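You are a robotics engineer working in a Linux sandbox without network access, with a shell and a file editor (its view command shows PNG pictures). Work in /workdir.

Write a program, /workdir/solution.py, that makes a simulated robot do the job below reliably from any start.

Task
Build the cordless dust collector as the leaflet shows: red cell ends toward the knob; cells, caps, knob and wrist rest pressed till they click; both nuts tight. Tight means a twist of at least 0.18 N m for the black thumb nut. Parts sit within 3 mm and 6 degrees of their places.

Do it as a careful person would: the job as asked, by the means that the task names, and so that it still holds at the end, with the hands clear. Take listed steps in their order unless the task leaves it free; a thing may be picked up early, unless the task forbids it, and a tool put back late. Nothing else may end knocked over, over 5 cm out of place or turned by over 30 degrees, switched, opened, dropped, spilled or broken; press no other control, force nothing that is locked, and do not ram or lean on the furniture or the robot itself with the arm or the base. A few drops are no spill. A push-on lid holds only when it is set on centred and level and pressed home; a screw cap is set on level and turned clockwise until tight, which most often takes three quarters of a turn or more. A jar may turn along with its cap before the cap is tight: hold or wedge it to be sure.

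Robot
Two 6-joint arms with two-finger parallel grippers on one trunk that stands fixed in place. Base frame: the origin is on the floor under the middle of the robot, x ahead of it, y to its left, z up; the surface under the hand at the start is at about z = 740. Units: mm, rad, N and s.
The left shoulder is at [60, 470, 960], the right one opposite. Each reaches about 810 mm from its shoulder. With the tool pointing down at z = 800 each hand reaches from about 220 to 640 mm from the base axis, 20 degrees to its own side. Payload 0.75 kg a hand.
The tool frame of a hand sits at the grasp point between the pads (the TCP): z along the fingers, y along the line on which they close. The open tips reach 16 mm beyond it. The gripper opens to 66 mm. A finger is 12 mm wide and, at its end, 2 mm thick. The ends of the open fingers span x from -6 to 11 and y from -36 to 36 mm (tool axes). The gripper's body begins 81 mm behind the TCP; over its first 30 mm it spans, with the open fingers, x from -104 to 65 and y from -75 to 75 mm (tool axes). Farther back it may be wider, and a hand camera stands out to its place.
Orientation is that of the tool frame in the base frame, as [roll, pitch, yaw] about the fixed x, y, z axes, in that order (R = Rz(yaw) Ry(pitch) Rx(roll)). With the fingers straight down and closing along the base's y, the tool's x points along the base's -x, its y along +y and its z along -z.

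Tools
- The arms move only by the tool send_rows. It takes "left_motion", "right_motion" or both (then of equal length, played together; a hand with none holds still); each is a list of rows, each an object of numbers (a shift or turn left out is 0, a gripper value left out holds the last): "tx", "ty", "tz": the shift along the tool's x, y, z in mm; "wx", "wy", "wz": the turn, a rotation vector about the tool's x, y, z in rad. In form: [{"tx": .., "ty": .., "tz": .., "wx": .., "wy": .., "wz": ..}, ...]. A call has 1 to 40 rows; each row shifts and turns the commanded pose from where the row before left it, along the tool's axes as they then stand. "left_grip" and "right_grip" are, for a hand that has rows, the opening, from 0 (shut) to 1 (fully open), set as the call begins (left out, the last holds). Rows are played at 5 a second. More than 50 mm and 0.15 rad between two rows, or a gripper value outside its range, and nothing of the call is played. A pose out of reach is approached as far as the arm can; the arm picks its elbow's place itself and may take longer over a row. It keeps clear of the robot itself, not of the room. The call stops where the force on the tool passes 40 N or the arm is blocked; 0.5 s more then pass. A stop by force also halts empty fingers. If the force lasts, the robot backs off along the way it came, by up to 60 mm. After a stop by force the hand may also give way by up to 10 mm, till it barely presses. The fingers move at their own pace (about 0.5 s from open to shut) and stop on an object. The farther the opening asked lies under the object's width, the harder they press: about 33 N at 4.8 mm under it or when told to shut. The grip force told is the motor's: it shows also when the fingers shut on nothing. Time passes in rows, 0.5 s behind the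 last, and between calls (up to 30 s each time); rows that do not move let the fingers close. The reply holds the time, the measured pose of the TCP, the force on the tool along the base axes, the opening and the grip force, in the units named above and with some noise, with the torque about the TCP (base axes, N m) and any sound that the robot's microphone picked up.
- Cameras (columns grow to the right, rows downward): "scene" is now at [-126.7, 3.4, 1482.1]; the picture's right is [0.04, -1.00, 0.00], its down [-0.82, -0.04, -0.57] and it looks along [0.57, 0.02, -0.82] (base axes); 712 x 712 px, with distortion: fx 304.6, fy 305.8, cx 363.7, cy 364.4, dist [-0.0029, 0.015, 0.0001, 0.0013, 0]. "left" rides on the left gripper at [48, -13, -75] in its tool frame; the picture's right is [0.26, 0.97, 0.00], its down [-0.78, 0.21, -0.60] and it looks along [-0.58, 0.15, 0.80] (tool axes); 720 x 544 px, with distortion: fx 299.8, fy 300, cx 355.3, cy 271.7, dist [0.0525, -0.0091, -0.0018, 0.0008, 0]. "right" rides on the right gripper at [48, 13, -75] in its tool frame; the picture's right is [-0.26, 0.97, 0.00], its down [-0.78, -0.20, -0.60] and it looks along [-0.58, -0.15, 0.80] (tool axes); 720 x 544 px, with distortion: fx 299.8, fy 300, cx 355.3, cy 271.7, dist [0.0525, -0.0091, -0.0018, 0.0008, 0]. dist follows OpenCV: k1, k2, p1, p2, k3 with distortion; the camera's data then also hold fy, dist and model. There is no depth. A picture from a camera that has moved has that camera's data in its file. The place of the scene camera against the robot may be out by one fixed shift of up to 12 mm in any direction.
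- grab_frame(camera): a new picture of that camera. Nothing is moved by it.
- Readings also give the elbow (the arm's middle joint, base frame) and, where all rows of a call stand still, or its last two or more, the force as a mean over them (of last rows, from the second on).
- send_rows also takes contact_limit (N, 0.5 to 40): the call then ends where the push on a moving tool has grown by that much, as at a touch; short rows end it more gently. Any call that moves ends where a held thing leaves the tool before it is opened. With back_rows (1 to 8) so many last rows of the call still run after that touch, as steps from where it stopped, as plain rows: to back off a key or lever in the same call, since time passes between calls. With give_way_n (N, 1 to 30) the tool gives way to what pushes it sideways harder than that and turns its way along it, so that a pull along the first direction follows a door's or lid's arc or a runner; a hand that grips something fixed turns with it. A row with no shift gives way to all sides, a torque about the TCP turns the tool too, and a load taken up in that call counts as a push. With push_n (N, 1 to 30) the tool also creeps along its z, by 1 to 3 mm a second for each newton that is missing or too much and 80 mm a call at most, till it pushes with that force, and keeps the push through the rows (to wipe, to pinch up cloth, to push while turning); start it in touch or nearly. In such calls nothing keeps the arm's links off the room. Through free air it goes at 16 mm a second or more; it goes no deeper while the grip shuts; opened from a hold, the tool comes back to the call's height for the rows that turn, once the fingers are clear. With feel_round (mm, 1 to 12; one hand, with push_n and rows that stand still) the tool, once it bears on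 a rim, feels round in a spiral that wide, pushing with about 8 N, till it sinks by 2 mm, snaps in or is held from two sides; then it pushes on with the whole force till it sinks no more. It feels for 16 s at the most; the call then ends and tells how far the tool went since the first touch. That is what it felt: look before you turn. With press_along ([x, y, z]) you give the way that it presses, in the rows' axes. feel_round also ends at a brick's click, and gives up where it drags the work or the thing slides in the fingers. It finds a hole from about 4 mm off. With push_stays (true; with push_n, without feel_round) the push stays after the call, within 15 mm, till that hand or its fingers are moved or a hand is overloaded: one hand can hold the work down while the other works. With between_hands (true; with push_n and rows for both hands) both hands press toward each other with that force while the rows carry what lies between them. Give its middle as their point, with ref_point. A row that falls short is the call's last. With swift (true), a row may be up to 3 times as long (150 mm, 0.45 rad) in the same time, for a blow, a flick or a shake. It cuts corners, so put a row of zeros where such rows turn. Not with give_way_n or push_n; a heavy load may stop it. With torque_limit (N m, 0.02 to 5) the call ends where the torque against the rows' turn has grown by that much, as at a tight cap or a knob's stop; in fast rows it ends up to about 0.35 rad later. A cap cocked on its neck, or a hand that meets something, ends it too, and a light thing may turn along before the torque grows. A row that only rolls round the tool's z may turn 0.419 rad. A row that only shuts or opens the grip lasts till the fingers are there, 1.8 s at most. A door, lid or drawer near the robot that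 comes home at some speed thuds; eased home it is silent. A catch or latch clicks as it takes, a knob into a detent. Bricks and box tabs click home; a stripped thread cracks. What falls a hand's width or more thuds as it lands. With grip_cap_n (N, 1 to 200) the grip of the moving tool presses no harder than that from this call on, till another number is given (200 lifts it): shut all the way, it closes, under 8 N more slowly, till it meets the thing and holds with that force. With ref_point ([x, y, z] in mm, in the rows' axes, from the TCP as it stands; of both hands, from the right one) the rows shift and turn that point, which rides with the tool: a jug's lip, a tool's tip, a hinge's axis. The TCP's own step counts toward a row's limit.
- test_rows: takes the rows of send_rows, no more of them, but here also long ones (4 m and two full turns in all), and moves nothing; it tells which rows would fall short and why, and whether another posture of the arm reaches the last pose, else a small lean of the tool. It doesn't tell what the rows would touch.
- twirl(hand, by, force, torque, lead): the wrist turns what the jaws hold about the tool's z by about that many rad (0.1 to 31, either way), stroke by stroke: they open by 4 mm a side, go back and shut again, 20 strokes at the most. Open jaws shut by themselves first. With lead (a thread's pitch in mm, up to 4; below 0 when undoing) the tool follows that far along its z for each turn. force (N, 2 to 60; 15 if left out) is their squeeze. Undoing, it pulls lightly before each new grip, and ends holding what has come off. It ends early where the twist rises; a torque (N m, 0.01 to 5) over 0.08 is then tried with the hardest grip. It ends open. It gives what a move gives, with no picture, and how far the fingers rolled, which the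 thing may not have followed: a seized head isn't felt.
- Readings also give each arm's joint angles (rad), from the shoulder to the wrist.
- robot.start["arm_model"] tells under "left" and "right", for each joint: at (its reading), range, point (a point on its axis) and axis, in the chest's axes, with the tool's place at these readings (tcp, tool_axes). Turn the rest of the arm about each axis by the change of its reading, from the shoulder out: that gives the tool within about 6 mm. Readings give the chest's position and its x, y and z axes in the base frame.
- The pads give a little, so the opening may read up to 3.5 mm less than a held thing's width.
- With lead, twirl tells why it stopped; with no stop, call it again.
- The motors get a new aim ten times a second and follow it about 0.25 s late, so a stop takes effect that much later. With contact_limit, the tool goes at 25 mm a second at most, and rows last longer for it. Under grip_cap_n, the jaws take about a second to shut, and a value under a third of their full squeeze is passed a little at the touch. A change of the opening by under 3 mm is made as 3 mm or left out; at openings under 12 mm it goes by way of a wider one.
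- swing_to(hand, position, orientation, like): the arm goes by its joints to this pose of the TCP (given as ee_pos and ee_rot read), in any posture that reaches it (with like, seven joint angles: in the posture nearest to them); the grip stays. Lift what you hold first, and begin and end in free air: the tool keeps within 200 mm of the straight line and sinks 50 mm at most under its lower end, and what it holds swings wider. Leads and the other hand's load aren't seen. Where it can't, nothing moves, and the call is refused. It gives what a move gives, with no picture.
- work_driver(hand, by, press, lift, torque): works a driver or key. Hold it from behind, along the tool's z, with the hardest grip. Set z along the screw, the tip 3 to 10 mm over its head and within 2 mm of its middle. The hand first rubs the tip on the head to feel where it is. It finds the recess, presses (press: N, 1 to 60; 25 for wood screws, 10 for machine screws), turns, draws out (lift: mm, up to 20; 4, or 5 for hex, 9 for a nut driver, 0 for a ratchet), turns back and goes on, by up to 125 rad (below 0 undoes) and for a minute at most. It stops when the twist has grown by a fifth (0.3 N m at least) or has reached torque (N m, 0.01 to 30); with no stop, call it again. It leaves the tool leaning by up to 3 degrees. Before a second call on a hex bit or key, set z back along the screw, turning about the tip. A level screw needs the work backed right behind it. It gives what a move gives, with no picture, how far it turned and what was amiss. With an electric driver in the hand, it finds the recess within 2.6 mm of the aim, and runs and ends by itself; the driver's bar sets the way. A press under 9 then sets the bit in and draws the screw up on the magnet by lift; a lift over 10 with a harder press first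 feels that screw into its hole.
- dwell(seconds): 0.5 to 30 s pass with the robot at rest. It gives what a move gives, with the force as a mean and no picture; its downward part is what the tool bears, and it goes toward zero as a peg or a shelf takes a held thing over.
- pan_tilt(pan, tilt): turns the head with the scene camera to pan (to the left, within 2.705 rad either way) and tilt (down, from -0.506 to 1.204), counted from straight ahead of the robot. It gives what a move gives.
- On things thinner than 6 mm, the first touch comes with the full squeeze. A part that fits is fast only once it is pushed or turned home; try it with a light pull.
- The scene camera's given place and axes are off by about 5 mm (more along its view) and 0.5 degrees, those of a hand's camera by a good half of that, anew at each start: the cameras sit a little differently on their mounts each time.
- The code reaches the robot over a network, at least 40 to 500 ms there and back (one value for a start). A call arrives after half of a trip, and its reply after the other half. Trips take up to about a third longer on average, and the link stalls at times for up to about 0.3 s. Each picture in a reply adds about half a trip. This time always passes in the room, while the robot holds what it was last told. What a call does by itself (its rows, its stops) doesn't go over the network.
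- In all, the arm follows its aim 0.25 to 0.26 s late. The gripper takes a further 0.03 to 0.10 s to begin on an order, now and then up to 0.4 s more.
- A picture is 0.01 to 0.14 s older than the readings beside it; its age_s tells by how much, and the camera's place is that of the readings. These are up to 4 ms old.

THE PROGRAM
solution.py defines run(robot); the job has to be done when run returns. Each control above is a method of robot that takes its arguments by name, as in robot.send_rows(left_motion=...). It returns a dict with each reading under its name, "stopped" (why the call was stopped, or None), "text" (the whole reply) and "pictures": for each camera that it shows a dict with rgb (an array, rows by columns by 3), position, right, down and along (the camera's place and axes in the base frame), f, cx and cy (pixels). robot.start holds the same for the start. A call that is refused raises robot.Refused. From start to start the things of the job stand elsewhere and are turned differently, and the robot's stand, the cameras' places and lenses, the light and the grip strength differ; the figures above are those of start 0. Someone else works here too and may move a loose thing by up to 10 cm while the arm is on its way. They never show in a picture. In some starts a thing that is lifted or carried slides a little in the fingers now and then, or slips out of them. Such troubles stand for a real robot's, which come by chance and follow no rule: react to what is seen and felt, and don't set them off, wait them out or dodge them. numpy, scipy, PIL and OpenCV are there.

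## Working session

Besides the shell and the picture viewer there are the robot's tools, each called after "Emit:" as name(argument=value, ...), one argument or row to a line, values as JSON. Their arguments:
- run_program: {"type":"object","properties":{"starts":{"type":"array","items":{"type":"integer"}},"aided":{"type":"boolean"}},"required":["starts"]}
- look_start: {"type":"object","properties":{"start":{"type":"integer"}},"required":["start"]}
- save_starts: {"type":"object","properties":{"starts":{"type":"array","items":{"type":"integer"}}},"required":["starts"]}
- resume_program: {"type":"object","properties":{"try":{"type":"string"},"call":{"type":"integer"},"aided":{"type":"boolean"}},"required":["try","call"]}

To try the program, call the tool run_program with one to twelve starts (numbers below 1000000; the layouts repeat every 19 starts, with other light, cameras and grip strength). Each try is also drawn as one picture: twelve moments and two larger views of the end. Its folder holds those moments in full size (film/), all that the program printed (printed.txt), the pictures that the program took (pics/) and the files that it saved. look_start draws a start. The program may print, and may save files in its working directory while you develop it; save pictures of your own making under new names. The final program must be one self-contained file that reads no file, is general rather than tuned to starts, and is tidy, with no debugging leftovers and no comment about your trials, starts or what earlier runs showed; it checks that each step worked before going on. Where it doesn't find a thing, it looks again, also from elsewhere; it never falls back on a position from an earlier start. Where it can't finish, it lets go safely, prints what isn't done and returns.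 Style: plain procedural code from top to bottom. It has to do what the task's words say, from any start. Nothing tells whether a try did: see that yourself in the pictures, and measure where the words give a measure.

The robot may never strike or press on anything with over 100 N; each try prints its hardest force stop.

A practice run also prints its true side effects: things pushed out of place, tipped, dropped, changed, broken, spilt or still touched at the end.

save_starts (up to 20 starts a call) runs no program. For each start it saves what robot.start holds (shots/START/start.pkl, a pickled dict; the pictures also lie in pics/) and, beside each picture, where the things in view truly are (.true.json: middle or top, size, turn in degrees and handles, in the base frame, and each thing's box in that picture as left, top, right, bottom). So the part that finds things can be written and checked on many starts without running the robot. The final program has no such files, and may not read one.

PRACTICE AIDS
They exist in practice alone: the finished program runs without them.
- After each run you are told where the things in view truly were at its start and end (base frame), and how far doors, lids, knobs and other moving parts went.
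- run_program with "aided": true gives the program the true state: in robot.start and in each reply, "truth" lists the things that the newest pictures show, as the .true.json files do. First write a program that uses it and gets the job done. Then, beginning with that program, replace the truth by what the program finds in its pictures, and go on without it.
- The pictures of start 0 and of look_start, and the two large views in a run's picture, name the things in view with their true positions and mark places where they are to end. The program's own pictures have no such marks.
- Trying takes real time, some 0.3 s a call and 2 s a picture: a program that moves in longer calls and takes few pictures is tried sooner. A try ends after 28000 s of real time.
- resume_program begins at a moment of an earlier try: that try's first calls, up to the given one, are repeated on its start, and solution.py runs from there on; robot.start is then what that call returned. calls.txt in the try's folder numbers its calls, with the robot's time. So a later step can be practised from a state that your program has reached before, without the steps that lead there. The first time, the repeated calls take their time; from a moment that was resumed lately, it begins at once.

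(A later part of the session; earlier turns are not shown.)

```bash
cd /workdir; ls; wc -l src/*.py dev/*.py; cat src/a_*.py src/b_*.py
```

```text
dev
pics
runs
shots
solution.py
src
start0
v.png
v2.png
v3.png
    80 src/a_geometry.py
   219 src/b_arm.py
   102 src/c_shapes.py
   240 src/d_vision.py
   131 src/e_find.py
   139 src/f_moves.py
   139 src/g_scene.py
   179 src/h_plan.py
   193 src/i_hands.py
    43 src/j_job.py
    54 dev/adj.py
    27 dev/ba.py
    25 dev/ba0.py
     9 dev/ba1.py
    17 dev/ba2.py
     8 dev/build.py
    26 dev/cal0.py
     6 dev/ed.py
    63 dev/fing.py
    23 dev/id0.py
    26 dev/id1.py
    16 dev/id2.py
    16 dev/lay.py
     7 dev/lay2.py
    69 dev/lib0.py
    32 dev/log.py
     5 dev/mkcp.py
    14 dev/mont.py
    28 dev/off.py
    16 dev/see.py
    13 dev/state.py
    21 dev/t1.py
     3 dev/t10.py
    20 dev/t11.py
    21 dev/t12.py
    12 dev/t13.py
    21 dev/t14.py
    24 dev/t15.py
    26 dev/t16.py
     5 dev/t17.py
    23 dev/t18.py
     5 dev/t19.py
    29 dev/t2.py
     6 dev/t20.py
    24 dev/t21.py
    12 dev/t22.py
    17 dev/t23.py
    11 dev/t24.py
    18 dev/t25.py
    33 dev/t26.py
     6 dev/t27.py
     7 dev/t28.py
    17 dev/t29.py
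    15 dev/t3.py
    17 dev/t30.py
    11 dev/t31.py
     6 dev/t32.py
     9 dev/t33.py
     7 dev/t34.py
     8 dev/t35.py
    21 dev/t4.py
     8 dev/t5.py
     9 dev/t6.py
    17 dev/t7.py
    24 dev/t7b.py
    19 dev/t8.py
    16 dev/t9.py
    11 dev/t9b.py
    32 dev/trace.py
    93 dev/trk0.py
    42 dev/vis0.py
    30 dev/x1.py
    17 dev/x10.py
    24 dev/x11.py
    30 dev/x12.py
    30 dev/x13.py
    22 dev/x14.py
    21 dev/x2.py
    11 dev/x3.py
    24 dev/x4.py
    15 dev/x5.py
    16 dev/x6.py
    17 dev/x7.py
    11 dev/x8.py
    13 dev/x9.py
  2972 total
"""Build the cordless dust collector with two soft arms and their cameras.

The scene camera finds the parts roughly. Shape models fitted to the hand cameras' pictures place them exactly, on the
table and in the fingers, and pictures of the base calibrate the arms. Poses are 4 x 4 matrices in mm and rad.
"""
import cv2
import numpy as np
from scipy.optimize import least_squares
from scipy.spatial import ConvexHull
from scipy.spatial.transform import Rotation

HANDS = ('left', 'right')
TABLE = 740.0
PI = np.pi


class Trouble(Exception):
    """A step that could not be done."""


# ---------------------------------------------------------------- poses

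def at(x=0.0, y=0.0, z=0.0):
    return np.array([[1, 0, 0, x], [0, 1, 0, y], [0, 0, 1, z], [0, 0, 0, 1.0]])


def rx(angle):
    c, s = np.cos(angle), np.sin(angle)
    return np.array([[1, 0, 0, 0], [0, c, -s, 0], [0, s, c, 0], [0, 0, 0, 1.0]])


def ry(angle):
    c, s = np.cos(angle), np.sin(angle)
    return np.array([[c, 0, s, 0], [0, 1, 0, 0], [-s, 0, c, 0], [0, 0, 0, 1.0]])


def rz(angle):
    c, s = np.cos(angle), np.sin(angle)
    return np.array([[c, -s, 0, 0], [s, c, 0, 0], [0, 0, 1, 0], [0, 0, 0, 1.0]])


def pose_of(vector):
    """Pose from a shift and a rotation vector."""
    pose = at(*vector[:3])
    pose[:3, :3] = cv2.Rodrigues(np.array(vector[3:], float))[0]
    return pose


def vector_of(pose):
    return np.r_[pose[:3, 3], Rotation.from_matrix(pose[:3, :3]).as_rotvec()]


def inv(pose):
    back = np.eye(4)
    back[:3, :3] = pose[:3, :3].T
    back[:3, 3] = -pose[:3, :3].T @ pose[:3, 3]
    return back


def apply(pose, points):
    return np.asarray(points, float) @ pose[:3, :3].T + pose[:3, 3]


def yaw_of(pose):
    return np.arctan2(pose[1, 0], pose[0, 0])


def wrap(angle):
    return (angle + PI) % (2 * PI) - PI


def norm(vectors):
    return np.linalg.norm(vectors, axis=-1)


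def apart(a, b):
    """Level distance between two poses."""
    return norm(a[:2, 3] - b[:2, 3])


# ---------------------------------------------------------------- arms

SHOULDER = {'left': np.array([60, 470, 960.0]), 'right': np.array([60, -470, 960.0])}
SIDE = {'left': -1, 'right': 1}
UPPER_ARM, FOREARM, WRIST = (59.55, 0, 300.0), 300.0, 199.8
LOWEST = np.array([-2.9, -1.7, 0.30, -2.0, 0.22, -2.97])
HIGHEST = np.array([2.9, 1.18, 2.9, 2.0, 2.12, 2.97])
STIFFNESS = np.array([43, 265, 227, 10, 37, 10.4])
FULL_OPENING = 66.0

arms = {}


def joint_frames(hand, q):
    s = SIDE[hand]
    frames = [at(*SHOULDER[hand])]
    for link in (rz(s * q[0]), ry(q[1]) @ at(*UPPER_ARM), ry(q[2]) @ at(z=FOREARM), rz(s * q[3]), ry(q[4]),
                 rz(s * q[5]) @ at(z=WRIST)):
        frames.append(frames[-1] @ link)
    return frames


def forward(hand, q):
    return joint_frames(hand, q)[-1]


def joints_for(hand, pose):
    """Joint angles with the elbow up and the wrist bent down, or None out of reach."""
    x, y, z = pose[:3, 3] - WRIST * pose[:3, 2] - SHOULDER[hand]
    upper, crank = np.hypot(UPPER_ARM[0], UPPER_ARM[2]), np.arctan2(UPPER_ARM[0], UPPER_ARM[2])
    cosine = (x * x + y * y + z * z - upper ** 2 - FOREARM ** 2) / (2 * upper * FOREARM)
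    if abs(cosine) > 1:
        return None
    waist, bend = np.arctan2(y, x), np.arccos(cosine)
    lift = np.arctan2(np.hypot(x, y), z) - np.arctan2(FOREARM * np.sin(bend), upper + FOREARM * cosine)
    m = (rz(waist) @ ry(lift + bend)).T[:3, :3] @ pose[:3, :3]
    s = SIDE[hand]
    return np.array([s * waist, lift - crank, bend + crank, s * np.arctan2(m[1, 2], m[0, 2]),
                     np.arccos(np.clip(m[2, 2], -1, 1)), s * np.arctan2(m[2, 1], -m[2, 0])])


def jacobian(hand, q):
    """Motion of the TCP (m, rad) per joint."""
    frames, s = joint_frames(hand, q), SIDE[hand]
    axes = np.array([s * f[:3, 2] if j in (0, 3, 5) else f[:3, 1] for j, f in enumerate(frames[:6])])
    levers = (frames[6][:3, 3] - np.array([f[:3, 3] for f in frames[:6]])) / 1000
    return np.c_[np.cross(axes, levers), axes].T


def tool(hand, q=None):
    """Where the tool truly is at the present joint readings, or at others."""
    arm = arms[hand]
    return at(*arm['shift']) @ forward(hand, (arm['q'] if q is None else q) + arm['offset'])


def height_over(hand, pose):
    return tool(hand)[2, 3] - pose[2, 3]


def readings_for(hand, pose, limited=True):
    """What the joints read when the tool truly has this pose, or None if the arm cannot take it."""
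    q = joints_for(hand, at(*-arms[hand]['shift']) @ pose)
    if q is None:
        return None
    q = q - arms[hand]['offset']
    return q if not limited or np.all((q > LOWEST) & (q < HIGHEST)) else None


def note(reply):
    for hand, arm in arms.items():
        pose = at(*reply[hand + '_ee_pos'])
        pose[:3, :3] = Rotation.from_euler('xyz', reply[hand + '_ee_rot']).as_matrix()
        q = joints_for(hand, pose)
        arm['q'] = np.delete(reply[hand + '_joint angles'], 2) if q is None else q
        arm['opening'] = reply[hand + '_opening']
        arm['force'] = np.array(reply[hand + '_wrist_force'])
    return reply


def sag(q):
    return np.array([0, 6.0 + 20 * np.sin(q[1] + 0.2), 11, 0, 1, 0]) / 1000


def friction(q):
    """How far each joint's aim has to lead before the joint moves."""
    return np.array([3.0, 7.4 + 8.5 * np.sin(q[1] + 0.2), 7.5, 4.0, 3.8, 6.5]) / 1000


def at_rest(hand):
    """The commanded pose that keeps an arm where it is."""
    arm = arms[hand]
    return forward(hand, arm['q'] - sag(arm['q']) + arm['trim'])


def swing(robot, hand, q):
    """Go through free air by the joints; afterwards the commanded pose is known exactly."""
    arm = arms[hand]
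    aim = forward(hand, q - sag(q))
    note(robot.swing_to(hand=hand, position=aim[:3, 3].tolist(), like=np.insert(q, 2, 0).tolist(),
                        orientation=Rotation.from_matrix(aim[:3, :3]).as_euler('xyz').tolist()))
    arm.update(aim=aim, trim=np.zeros(6), synced=True)


def play(robot, hand, aims, opening=None, **options):
    """Send commanded poses as rows; returns the last reply."""
    arm = arms[hand]
    rows, last = [], arm['aim']
    for aim in aims:
        step = vector_of(inv(last) @ aim)
        count = int(max(norm(step[:3]) / 48, norm(step[3:]) / 0.145)) + 1
        start = last
        for i in range(1, count + 1):
            pose = start @ pose_of(step * i / count)
            rows.append(dict(zip(('tx', 'ty', 'tz', 'wx', 'wy', 'wz'), vector_of(inv(last) @ pose).tolist())))
            last = pose
    if opening is not None:
        options[hand + '_grip'] = float(np.clip(opening / FULL_OPENING, 0, 1))
    for i in range(0, len(rows), 40):
        reply = note(robot.send_rows(**{hand + '_motion': rows[i:i + 40]}, **options))
        arm['clicked'] |= 'heard: snap' in reply['text']
        arm['aim'] = last
        if reply['stopped'] or 'push_n' in options:
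            arm.update(aim=at_rest(hand), synced=False)
            break
    return reply


def follow(robot, hand, path, opening=None, free=True, **options):
    """Lead the joints along a path, ahead of their sag and friction. In free air, learn from where they stop."""
    arm = arms[hand]
    start, aims = arm['q'], []
    for before, q in zip([start] + path, path):
        way = np.clip((q - before) / 0.001, -1, 1)
        aims.append(forward(hand, q - sag(q) + friction(q) * way + arm['trim']))
    reply = play(robot, hand, aims, opening, **options)
    if free and not reply['stopped']:
        short = path[-1] - arm['q']
        moved = abs(arm['q'] - start) > 0.0008
        driven = abs(way) > 0.99
        arm['trim'] = np.clip(arm['trim'] + np.where(moved, 0.6 * short, 0.0015 * way) * driven, -0.03, 0.03)
    return reply


def line(hand, goal, step):
    """Joint readings along the straight way to a pose."""
    start = tool(hand)
    change = vector_of(inv(start) @ goal)
    count = int(max(norm(change[:3]) / step, norm(change[3:]) / 0.1)) + 1
    path = [readings_for(hand, start @ pose_of(change * i / count), False) for i in range(1, count + 1)]
    if any(q is None for q in path):
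        raise Trouble('a pose is out of reach')
    return list(np.unwrap([arms[hand]['q']] + path, axis=0)[1:])


def glide(robot, hand, goal, step=25.0, **options):
    return follow(robot, hand, line(hand, goal, step), **options)


def settle(robot, hand, goal, within, tries=5):
    """Correct until the TCP is that near its goal sideways; height counts less."""
    for _ in range(tries):
        if norm((goal[:3, 3] - tool(hand)[:3, 3]) * [1, 1, 0.35]) < within:
            break
        glide(robot, hand, goal)


def fine_way(hand, goal):
    """Joint readings that bring the pads, or the held part, to their goal by the shoulder's lift and the wrist alone."""
    arm = arms[hand]
    point, q, used = PAD if arm['holding'] is None else arm['hold'], arm['q'].copy(), [1, 3, 4, 5]

    def miss(q):
        pose = tool(hand, q)
        return np.r_[((pose - goal) @ point)[:3, 3], 100 * vector_of(pose @ inv(goal))[5]]

    for _ in range(3):
        slopes = np.array([(miss(q + 1e-4 * np.eye(6)[j]) - miss(q)) / 1e-4 for j in used]).T
        q[used] -= np.linalg.solve(slopes, miss(q))
    return q


def land(robot, hand, goal, within, beyond=0.0):
    """From a little above, come down on a pose exactly.

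    The big joints jerk on short ways, so the wrist takes aim first, and then only the shoulder moves.
    """
    arm = arms[hand]
    for _ in range(4):
        step = (fine_way(hand, goal) - arm['q']) * [0, 0, 0, 1, 1, 1]
        step[abs(step) < within / np.array([1, 1, 1, 200, 200, 100])] = 0
        if not step.any():
            break
        follow(robot, hand, [arm['q'] + step])
    step = (fine_way(hand, at(z=-beyond) @ goal) - arm['q']) * [0, 1, 0, 0, 0, 0]
    follow(robot, hand, [arm['q'] + step * share for share in (1 / 3, 2 / 3, 1)], free=False)


def pressing(hand, pose, force):
    """Joint angles so far beyond a pose that the arm presses there with about that force, given as a vector."""
    q = line(hand, pose, 100)[-1]
    return q + jacobian(hand, q)[:3].T @ force / STIFFNESS


def push(robot, hand, goal, force):
    return follow(robot, hand, [pressing(hand, goal, [0, 0, -force * share]) for share in (1 / 3, 2 / 3, 1)], free=False)


def sway(robot, hand, goal, turn):
    """Press down, turn to and fro and rock lengthwise, so that the free end of a part passes over what takes it."""
    pad, along = at(*(goal @ PAD)[:3, 3]), goal[:3, 0] * [1, 1, 0]
    return follow(robot, hand, [pressing(hand, pad @ rz(turn * np.sin(3 * t)) @ inv(pad) @ goal, 2.5 * np.sin(t) * along - [0, 0, 5])
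                                for t in np.linspace(0, 2 * PI, 39)], free=False)


def fingers(robot, hand, opening=None, **options):
    """Let the arm come to rest where it is, and move the fingers."""
    return play(robot, hand, [at_rest(hand)] * 3, opening, **options)
```

```bash
cd /workdir; cat src/c_*.py src/d_*.py
```

```text
# ---------------------------------------------------------------- shapes, as sets of convex solids

def solid(points, colour, traced=True):
    """A convex solid; its outline is looked for in pictures if it is traced."""
    points = np.array(points, float)
    hull = ConvexHull(points)
    planes = hull.equations
    face, corner = np.nonzero(hull.neighbors > np.arange(len(planes))[:, None])
    sides = np.stack([planes[face], planes[hull.neighbors[face, corner]]], 1)
    ends = points[np.c_[hull.simplices[face, (corner + 1) % 3], hull.simplices[face, (corner + 2) % 3]]]
    bent = (sides[:, 0, :3] * sides[:, 1, :3]).sum(1) < 0.9999
    centre = (points.min(0) + points.max(0)) / 2
    return dict(planes=np.unique(planes.round(5), axis=0), ends=ends[bent], sides=sides[bent], colour=colour,
                traced=traced, points=points[hull.vertices], centre=centre, radius=norm(points - centre).max())


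def block(x, y, levels, colour, traced=True):
    """A solid round (x, y) with rectangular sections, given as (half length, half width, height)."""
    return solid([(x + a * i, y + b * j, z) for a, b, z in levels for i in (-1, 1) for j in (-1, 1)], colour, traced)


def box(x, y, half_x, half_y, low, high, colour, traced=True):
    return block(x, y, [(half_x, half_y, low), (half_x, half_y, high)], colour, traced)


def rings(x, y, levels, count=32):
    return [(x + r * np.cos(a), y + r * np.sin(a), z) for r, z in levels for a in np.arange(count) * 2 * PI / count]


def drum(x, y, radius, low, high, colour, traced=True):
    return solid(rings(x, y, [(radius, low), (radius, high)], 48 if radius > 20 else 32), colour, traced)


MOTOR_ROW, CELL_ROW, MIDDLE = 40.0, -54.0, -18.0
SHAFTS = [(MIDDLE + 68 * k, MOTOR_ROW) for k in (-1, 0, 1)]
STUDS = [(MIDDLE + 112.5 * k, MOTOR_ROW) for k in (-1, 1)]
BAYS = [(MIDDLE + 74 * k, CELL_ROW) for k in (-1, 0, 1)]
SPINDLE = (126.0, CELL_ROW)
PLATE = 20.0


def base_shape():
    """The origin is the middle of the plate's top, x points to the knob and y to the motors."""
    shape = [block(0, 0, [(145, 90, -3.4), (144, 89, -1), (141.6, 86.6, 0)], 'white'),
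             box(0, 0, 145, 90, -PLATE, -3.4, 'white', False), drum(*SPINDLE, 3, 0, 10, 'steel', False)]
    for x, y in SHAFTS:
        shape += [drum(x, y, 30.7, 0, 0.2, 'dark'), drum(x, y, 15.1, 0, 0.9, 'steel'),
                  drum(x, y, 13, 0, 11.5, 'grey', False), drum(x, y, 3, 0, 36, 'grey', False)]
    for x, y in BAYS:
        shape += [box(x + 12, -73, 3.85, 1.05, 0, 0.1, 'red'), box(x + 12, -73, 1.05, 3.85, 0, 0.1, 'red')]
        for clip in (x - 24, x + 24):
            shape += [box(clip, y, 2.85, 12.23, 0, 3.5, 'dark')]
            shape += [box(clip, y + side, 2.85, 1.31, 0, 12.85, 'dark') for side in (-10.92, 10.92)]
    for k in (-1, 1):
        shape += [box(MIDDLE + 37 * k, CELL_ROW, 2.25, 7.65, 0, 17.6, 'dark'),
                  box(MIDDLE + 114.4 * k, CELL_ROW, 3.9, 24.13, 0, 15.8, 'dark')]
    return shape + [drum(x, y, 2.9, 0, 86.5, 'steel') for x, y in STUDS]


def dome(radius, height, across, up, colour):
    levels = [(radius - across * (1 - np.cos(t)), height - up * (1 - np.sin(t))) for t in np.linspace(0, PI / 2, 6)]
    return [solid(rings(0, 0, [(radius, 0)] + levels, 24), colour)]


def frame(outer_x, outer_y, inner_x, inner_y, low, high, colour):
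    return [piece for k in (-0.5, 0.5) for piece in
            (box(0, k * (outer_y + inner_y), outer_x, (outer_y - inner_y) / 2, low, high, colour),
             box(k * (outer_x + inner_x), 0, (outer_x - inner_x) / 2, outer_y, low, high, colour))]


BLADE = [(x, y, z - t) for x, y, z in ((12, 3.76, 8.16), (12, -3.05, -0.6), (29.2, 9.79, 5.66), (29.5, -9.79, 2.74)) for t in (0, 1)]
CUSHION = [(120 - 6.8 * (1 - np.cos(t)), 27 - 6.8 * (1 - np.cos(t)), 46 - 7.8 * (1 - np.sin(t))) for t in np.linspace(0, PI / 2, 4)]

# A part's origin is the middle of its foot; that of a cell lies on its axis, with x toward the red end.
SHAPES = {
    'base': base_shape(),
    'tray': frame(166.8, 134, 162.8, 130, 0, 12.3, 'face') + [box(0, 0, 165, 132, 0, 4, 'face', False)],
    'rotor': [drum(0, 0, 12.98, 0, 17.9, 'dark'), drum(0, 0, 13, 17.9, 18, 'face'), drum(0, 0, 3.27, 18, 18.05, 'hole')]
             + [solid(apply(rz(k * 2 * PI / 7), BLADE), 'dark') for k in range(7)],
    'cap': dome(8.8, 14, 5.1, 5.05, 'orange'),
    'cell': [solid(apply(ry(PI / 2), rings(0, 0, [(8.2, -32.5), (8.83, -31.8), (8.83, 19.6)])), 'green'),
             solid(apply(ry(PI / 2), rings(0, 0, [(8.83, 19.6), (8.83, 30.1), (8.2, 30.8)])), 'red')],
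    'knob': dome(11.9, 19.7, 6.4, 7.0, 'mint'),
    'rest': [box(0, 0, 121.5, 28, 0.5, 34.9, 'grey'), block(0, 0, [(120, 27, 34.9)] + CUSHION, 'pink')],
    'housing': frame(122, 42.3, 103, 38.5, 0.5, 71.9, 'mint') + frame(122, 42.3, 103, 38.5, 71.9, 72, 'face')
               + [piece for k in (-1, 1) for piece in (drum(112.5 * k, 0, 3.65, 72, 72.05, 'hole'), box(0, 36.4 * k, 103, 2.5, 42, 45.5, 'mint'))],
    'filter': frame(101.2, 37, 96.8, 33.7, 0.8, 11.1, 'blue') + [box(0, 0, 21.6, 2.85, 9, 24, 'blue'), box(0, 0, 100, 35, 1, 8, 'grey', False)],
    'grille': [box(0, 0, 122.3, 42.4, 0, 2.3, 'steel'), box(0, 0, 100, 4.7, 0, 2.5, 'steel'), box(0, 0, 19.3, 2.8, 2.3, 17.3, 'grey')]
              + [box(6.98 * k, 0, 1.45, 35.3, 2.3, 2.35, 'dark') for k in range(-14, 15)]
              + [drum(112.5 * k, 0, 3.65, 2.3, 2.35, 'face') for k in (-1, 1)],
    'nut': [drum(0, 0, 12.9, 1.9, 14, 'dark'), drum(0, 0, 3.25, 14, 14.05, 'hole')]}

# A finger in the tool's axes, y counted from its pad.
FINGER_TIP = [(-1.94, 0, 17.29), (7.76, 0, 17.29), (7.76, 2.48, 17.29), (-1.94, 2.48, 17.29)]
FINGER = FINGER_TIP + [(-26.14, 6.67, -50), (17.94, 23.03, -32), (17, 5, -32), (-18, 23, -32)]
FINGER_ROOT = [(x, y, z) for x, z in ((-27, -50), (21, -32), (31, -50), (24, -68), (-27, -68)) for y in (8, 25)]


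def finger_points(points, opening, side):
    return (np.array(points, float) + [0, opening / 2, 0]) * [1, side, 1]


# ---------------------------------------------------------------- pictures

# The hand cameras in the tool's axes as drawn; the fingertips in their pictures tell where they truly sit.
MOUNT = {'left': pose_of([48.1, -12.74, -74.6, -0.5434, -0.4187, 1.2638]),
         'right': pose_of([48.47, 12.92, -74.94, -0.4481, -0.5827, 1.7585])}

# Weights of red, green and blue that come out higher on a colour than on what lies around it.
TINT = {'dark': (-0.33, -0.34, -0.33), 'hole': (-0.33, -0.34, -0.33), 'white': (-1, 0, 1), 'red': (0.8, -0.8, 0),
        'orange': (0.8, 0, -0.8), 'green': (-0.9, 1.5, -0.6), 'mint': (-1.3, 2.3, -1), 'pink': (1.6, -2.4, 0.8),
        'blue': (-1, 0, 1), 'face': (0, 0, 0), 'steel': (0, 0, 0), 'grey': (0, 0, 0)}

things = []


def project(view, points):
    """Pixels of points given in the camera's axes."""
    depth = np.maximum(points[..., 2], 1e-3)
    x, y = points[..., 0] / depth, points[..., 1] / depth
    k1, k2, p1, p2, k3 = view['dist']
    r2 = np.minimum(x * x + y * y, 3.0)
    bulge = 1 + r2 * (k1 + r2 * (k2 + r2 * k3))
    return np.stack([view['f'] * (x * bulge + 2 * p1 * x * y + p2 * (r2 + 2 * x * x)) + view['cx'],
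                     view['fy'] * (y * bulge + p1 * (r2 + 2 * y * y) + 2 * p2 * x * y) + view['cy']], -1)


def pixels(view, points):
    return project(view, apply(inv(view['camera']), points))


def sample(image, spots, outside=None):
    border = dict(borderMode=cv2.BORDER_REPLICATE) if outside is None else dict(borderValue=outside)
    return cv2.remap(image, spots.astype(np.float32), None, cv2.INTER_LINEAR, **border)


def finger_mask(view, mount, opening):
    mask = np.zeros(view['rgb'].shape[:2], np.uint8)
    for side in (-1, 1):
        for piece in (FINGER, FINGER_ROOT):
            points = apply(inv(mount), finger_points(piece, opening, side))
            points = np.vstack([points + (other - points) * t for other in points for t in (0, 0.25, 0.5)])
            spots = project(view, points[points[:, 2] > 3]).clip(-3000, 3000)
            cv2.fillConvexPoly(mask, cv2.convexHull(spots.astype(np.int32)), 1)
    return cv2.dilate(mask, np.ones((9, 9)))


def view_of(picture, hand=None):
    """A picture with its camera's true pose and a mask over the fingers."""
    view = dict(picture, hand=hand, camera=at(*picture['position']))
    u, _, vt = np.linalg.svd(np.array([picture['right'], picture['down'], picture['along']]).T)
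    view['camera'][:3, :3] = u @ vt
    view['smooth'] = cv2.GaussianBlur(picture['rgb'].astype(np.float32), (0, 0), 0.6)
    view['mask'] = np.zeros(picture['rgb'].shape[:2], np.uint8)
    if hand:
        arm = arms[hand]
        read = forward(hand, arm['q'])
        crept = joints_for(hand, at(*(picture['position'] - (read @ MOUNT[hand])[:3, 3])) @ read)
        arm['q'] = arm['q'] if crept is None else crept
        view.update(q=arm['q'], camera=tool(hand) @ arm['mount'], mask=finger_mask(view, arm['mount'], arm['opening']))
    return view


def look(robot, camera):
    return view_of(robot.grab_frame(camera=camera)['pictures'][camera], camera if camera in HANDS else None)


def finger_edges(view, mount):
    """Pixels along three sharp edges of each open finger, and the outward directions there."""
    points, along, signs = [], [], []
    for side in (1, -1):
        corners = finger_points(FINGER, FULL_OPENING, side)
        for a, b, shares, sign in ((0, 4, np.linspace(0.03, 0.9, 14), -1), (0, 1, np.linspace(0.2, 0.8, 6), 1),
                                   (2, 5, np.linspace(0.03, 0.6, 14), 1)):
            points += [corners[a] + (corners[b] - corners[a]) * t for t in shares]
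            along += [(corners[b] - corners[a]) * 0.01 * sign * side] * len(shares)
    spots = project(view, apply(inv(mount), points))
    way = project(view, apply(inv(mount), np.add(points, along))) - spots
    return np.array(points), spots, np.c_[way[:, 1], -way[:, 0]] / norm(way)[:, None]


def find_mount(view, hand):
    """Where a hand's camera sits, from its picture of the open fingers; also the share of edges that agree."""
    light = view['rgb'].max(2).astype(np.float32)
    points, _, outward = finger_edges(view, MOUNT[hand])
    steps = np.arange(-9, 9.1, 0.75)
    shifts = np.array(np.meshgrid(steps, steps, steps)).reshape(3, -1).T
    spots = project(view, apply(inv(MOUNT[hand]), points - shifts[:, None]))
    soft = cv2.GaussianBlur(light, (0, 0), 1.5)
    rise = sample(soft, spots + 4 * outward) - sample(soft, spots - 4 * outward)
    found = np.r_[shifts[rise.clip(0, 60).mean(1).argmax()], 0, 0, 0]

    def mount(v):
        return at(*v[:3]) @ MOUNT[hand] @ pose_of(np.r_[0, 0, 0, v[3:]])

    for width in (10, 6, 4, 3, 2):
        _, spots, outward = finger_edges(view, mount(found))
        steps = np.arange(-width - 1, width + 1.01, 0.25)
        profile = sample(cv2.GaussianBlur(light, (0, 0), 0.7), spots[:, None] + outward[:, None] * steps[:, None])
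        rise = profile[:, 8:] - profile[:, :-8]
        edge, clear = spots + outward * steps[4:-4][rise.argmax(1), None], rise.max(1) > 30

        def errors(v):
            miss = ((finger_edges(view, mount(v))[1] - edge) * outward).sum(1) * clear
            return np.r_[miss, v[:3] / 12, v[3:] / 0.02]

        fitted = least_squares(errors, found, loss='cauchy', f_scale=width / 4, x_scale=[1, 1, 1, 0.01, 0.01, 0.01])
        found = fitted.x
    return mount(found), np.mean(clear & (abs(fitted.fun[:-6]) < 1))


def first_hit(shape, origin, rays):
    """Along each ray, the distance to the nearest solid (in ray lengths) and that solid's number."""
    nearest, which = np.full(len(rays), np.inf), np.full(len(rays), -1)
    units = rays / norm(rays)[:, None]
    for number, piece in enumerate(shape):
        to_centre = piece['centre'] - origin
        near = np.nonzero(to_centre @ to_centre - (units @ to_centre) ** 2 < piece['radius'] ** 2)[0]
        if len(near):
            slope = rays[near] @ piece['planes'][:, :3].T + 1e-12
            cut = -(piece['planes'][:, :3] @ origin + piece['planes'][:, 3]) / slope
            enter, leave = np.where(slope < 0, cut, -np.inf).max(1), np.where(slope > 0, cut, np.inf).min(1)
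            hit = (enter < leave) & (enter > 0) & (enter < nearest[near])
            nearest[near[hit]], which[near[hit]] = enter[hit], number
    return nearest, which


def colour_seen(thing, pose, origin, points):
    """The colour that the model of the scene shows toward each point, and whether it is the thing's own."""
    nearest, colour, own = np.full(len(points), np.inf), np.full(len(points), '', 'U8'), np.zeros(len(points), bool)
    for other, place in [(thing, pose)] + [(t, t['pose']) for t in things if t is not thing and t['pose'] is not None]:
        shape = SHAPES[other['kind']]
        eye = apply(inv(place), origin)
        distance, which = first_hit(shape, eye, apply(inv(place), points) - eye)
        closer = distance < nearest
        nearest[closer], own[closer] = distance[closer], other is thing
        colour[closer] = np.array([piece['colour'] for piece in shape])[which[closer]]
    return colour, own, nearest


def outline(view, thing, pose, gap=5.0, masked=True):
    """Points on the visible outlines of a thing's colours, with their pixels and the outward directions there."""
    to_camera = inv(view['camera']) @ pose
    eye = inv(to_camera)[:3, 3]
    ends, bulge, colour = [], [], []
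    for piece in SHAPES[thing['kind']]:
        if piece['traced']:
            facing = piece['sides'][..., :3] @ eye + piece['sides'][..., 3] > 0
            rim = facing[:, 0] != facing[:, 1]
            ends.append(piece['ends'][rim])
            bulge.append(piece['sides'][rim, :, :3].sum(1))
            colour += [piece['colour']] * rim.sum()
    ends, bulge, colour = np.vstack(ends), np.vstack(bulge), np.array(colour)
    along = ends[:, 1] - ends[:, 0]
    middle = ends.mean(1) - eye
    length = np.minimum(norm(np.cross(along, middle)) / norm(middle) ** 2 * view['f'] / gap, 50)
    marks = np.arange(0.5, length.sum())
    edge = np.searchsorted(np.cumsum(length), marks)
    points = ends[edge, 1] - along[edge] * ((np.cumsum(length)[edge] - marks) / length[edge])[:, None]
    out = np.cross(points - eye, along[edge])
    out *= (np.sign((out * bulge[edge]).sum(1)) * norm(points - eye) / view['f'] / (norm(out) + 1e-9))[:, None]
    local = apply(to_camera, points)
    spots = project(view, local)
    keep = (local[:, 2] > 20) & (norm(local[:, :2]) < 1.7 * local[:, 2])
    if masked and len(spots):
        keep &= sample(view['mask'], spots[None], outside=9)[0] == 0
    points, out, spots, colour, along = points[keep], out[keep], spots[keep], colour[edge][keep], along[edge][keep]
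    probes = apply(pose, np.vstack([points - 0.1 * out, points - 1.3 * out, points + 1.3 * out]))
    seen, own, reach = [np.reshape(a, (3, -1)) for a in colour_seen(thing, pose, view['camera'][:3, 3], probes)]
    keep = own[0] & (reach[0] > 0.93) & (seen[0] == colour) & (seen[1] == colour) & (seen[2] != colour)
    way = project(view, apply(to_camera, points + 0.1 * along / norm(along)[:, None])) - spots
    normal = np.c_[-way[:, 1], way[:, 0]] / (norm(way)[:, None] + 1e-12)
    normal *= np.sign((normal * (project(view, apply(to_camera, points + out)) - spots)).sum(1))[:, None]
    tint = np.array([TINT[c] for c in colour[keep]], np.float32).reshape(-1, 3)
    return dict(points=points[keep], spots=spots[keep], normal=normal[keep], tint=tint, colour=colour[keep])


def contrast(inside, outside, tint):
    """How much more the inside has of a tint than the outside; without a tint, how much they differ at all."""
    change = inside - outside
    tinted = np.where(tint.any(-1), (change * tint).sum(-1), norm(change) * 0.6)
    return tinted / (np.maximum(inside.mean(-1), outside.mean(-1)) + 30)


def scan(view, thing, poses, blur):
    """The one among many poses at which the thing's outline agrees best with the picture."""
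    poses = np.array(poses)
    edges = outline(view, thing, poses[len(poses) // 2], gap=8, masked=False)
    if len(edges['points']) < 6:
        return poses[len(poses) // 2]
    pick = slice(None, None, len(edges['points']) // 300 + 1)
    to_camera = inv(view['camera']) @ poses
    spots = project(view, edges['points'][pick] @ to_camera[:, :3, :3].transpose(0, 2, 1) + to_camera[:, None, :3, 3])
    soft, reach = cv2.GaussianBlur(view['smooth'], (0, 0), blur), edges['normal'][pick] * (1 + blur)
    agree = contrast(sample(soft, spots - reach), sample(soft, spots + reach), edges['tint'][pick]).clip(0, 0.25)
    return poses[(agree * (sample(view['mask'], spots, outside=9) == 0)).sum(1).argmax()]


def find_edges(view, edges, width):
    """How far out along its normal each outline point's edge lies in the picture, and whether there is one."""
    steps = np.arange(-width - 1.5, width + 1.51, 0.5)
    spots = edges['spots'][:, None] + edges['normal'][:, None] * steps[:, None]
    profile = cv2.remap(view['smooth'], spots.astype(np.float32), None, cv2.INTER_CUBIC, borderMode=cv2.BORDER_REPLICATE)
    tint, steps = edges['tint'][:, None], steps[2:-2]
    change = profile[:, :-4] - profile[:, 4:]
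    sharp = np.where(tint.any(-1), (change * tint).sum(-1), norm(change))
    strength = contrast(profile[:, :-4], profile[:, 4:], tint)
    peak = (sharp[:, 1:-1] >= sharp[:, :-2]) & (sharp[:, 1:-1] > sharp[:, 2:])
    peak &= sample(view['mask'], spots[:, 3:-3], outside=9) == 0
    worth = peak * strength[:, 1:-1].clip(0, 0.3) * np.exp(-0.5 * (steps[1:-1] / (1.2 * width)) ** 2)
    row, best = np.arange(len(worth)), worth.argmax(1) + 1
    before, top, after = sharp[row, best - 1], sharp[row, best], sharp[row, best + 1]
    offset = steps[best] + 0.25 * np.clip((before - after) / (before - 2 * top + after - 1e-9), -2, 2)
    return offset, worth.max(1) > 0.045


def fit(view, thing, pose, doubt, widths=(8, 5, 3, 2), axes=np.eye(4)):
    """Refine a pose, doubted by so much along and about some axes on the thing, until its outline lies on the edges.

    Returns the pose with the share and the number of outline points that agree.
    """
    prior, doubt = pose, np.array(doubt, float)
    for width in widths:
        edges = outline(view, thing, pose)
        if len(edges['points']) < 8:
            return dict(pose=prior, share=0.0, count=0)
        offset, clear = find_edges(view, edges, width)
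        points, normal = apply(inv(axes), edges['points']), edges['normal']
        target = edges['spots'] + normal * offset[:, None]
        for _ in range(4):
            to_camera = inv(view['camera']) @ pose @ axes
            nudged = [points] + [points + 0.01 * e for e in np.eye(3)] + [points + 1e-4 * np.cross(e, points) for e in np.eye(3)]
            miss = ((project(view, apply(to_camera, nudged)) - target) * normal).sum(-1)
            slopes = (miss[1:] - miss[0]).T / np.repeat([0.01, 1e-4], 3)
            weight = clear / (1 + (miss[0] / (0.25 * width)) ** 2) / (0.4 * width) ** 2
            firmness = slopes.T @ (slopes * weight[:, None])
            pull = slopes.T @ (weight * miss[0]) + vector_of(inv(prior @ axes) @ pose @ axes) / doubt ** 2
            pose = pose @ axes @ pose_of(-np.linalg.solve(firmness + np.diag(doubt ** -2), pull)) @ inv(axes)
        agree = clear & (abs(miss[0]) < 1.2)
    return dict(pose=pose_of(vector_of(pose)), share=agree.mean(), count=agree.sum())
```

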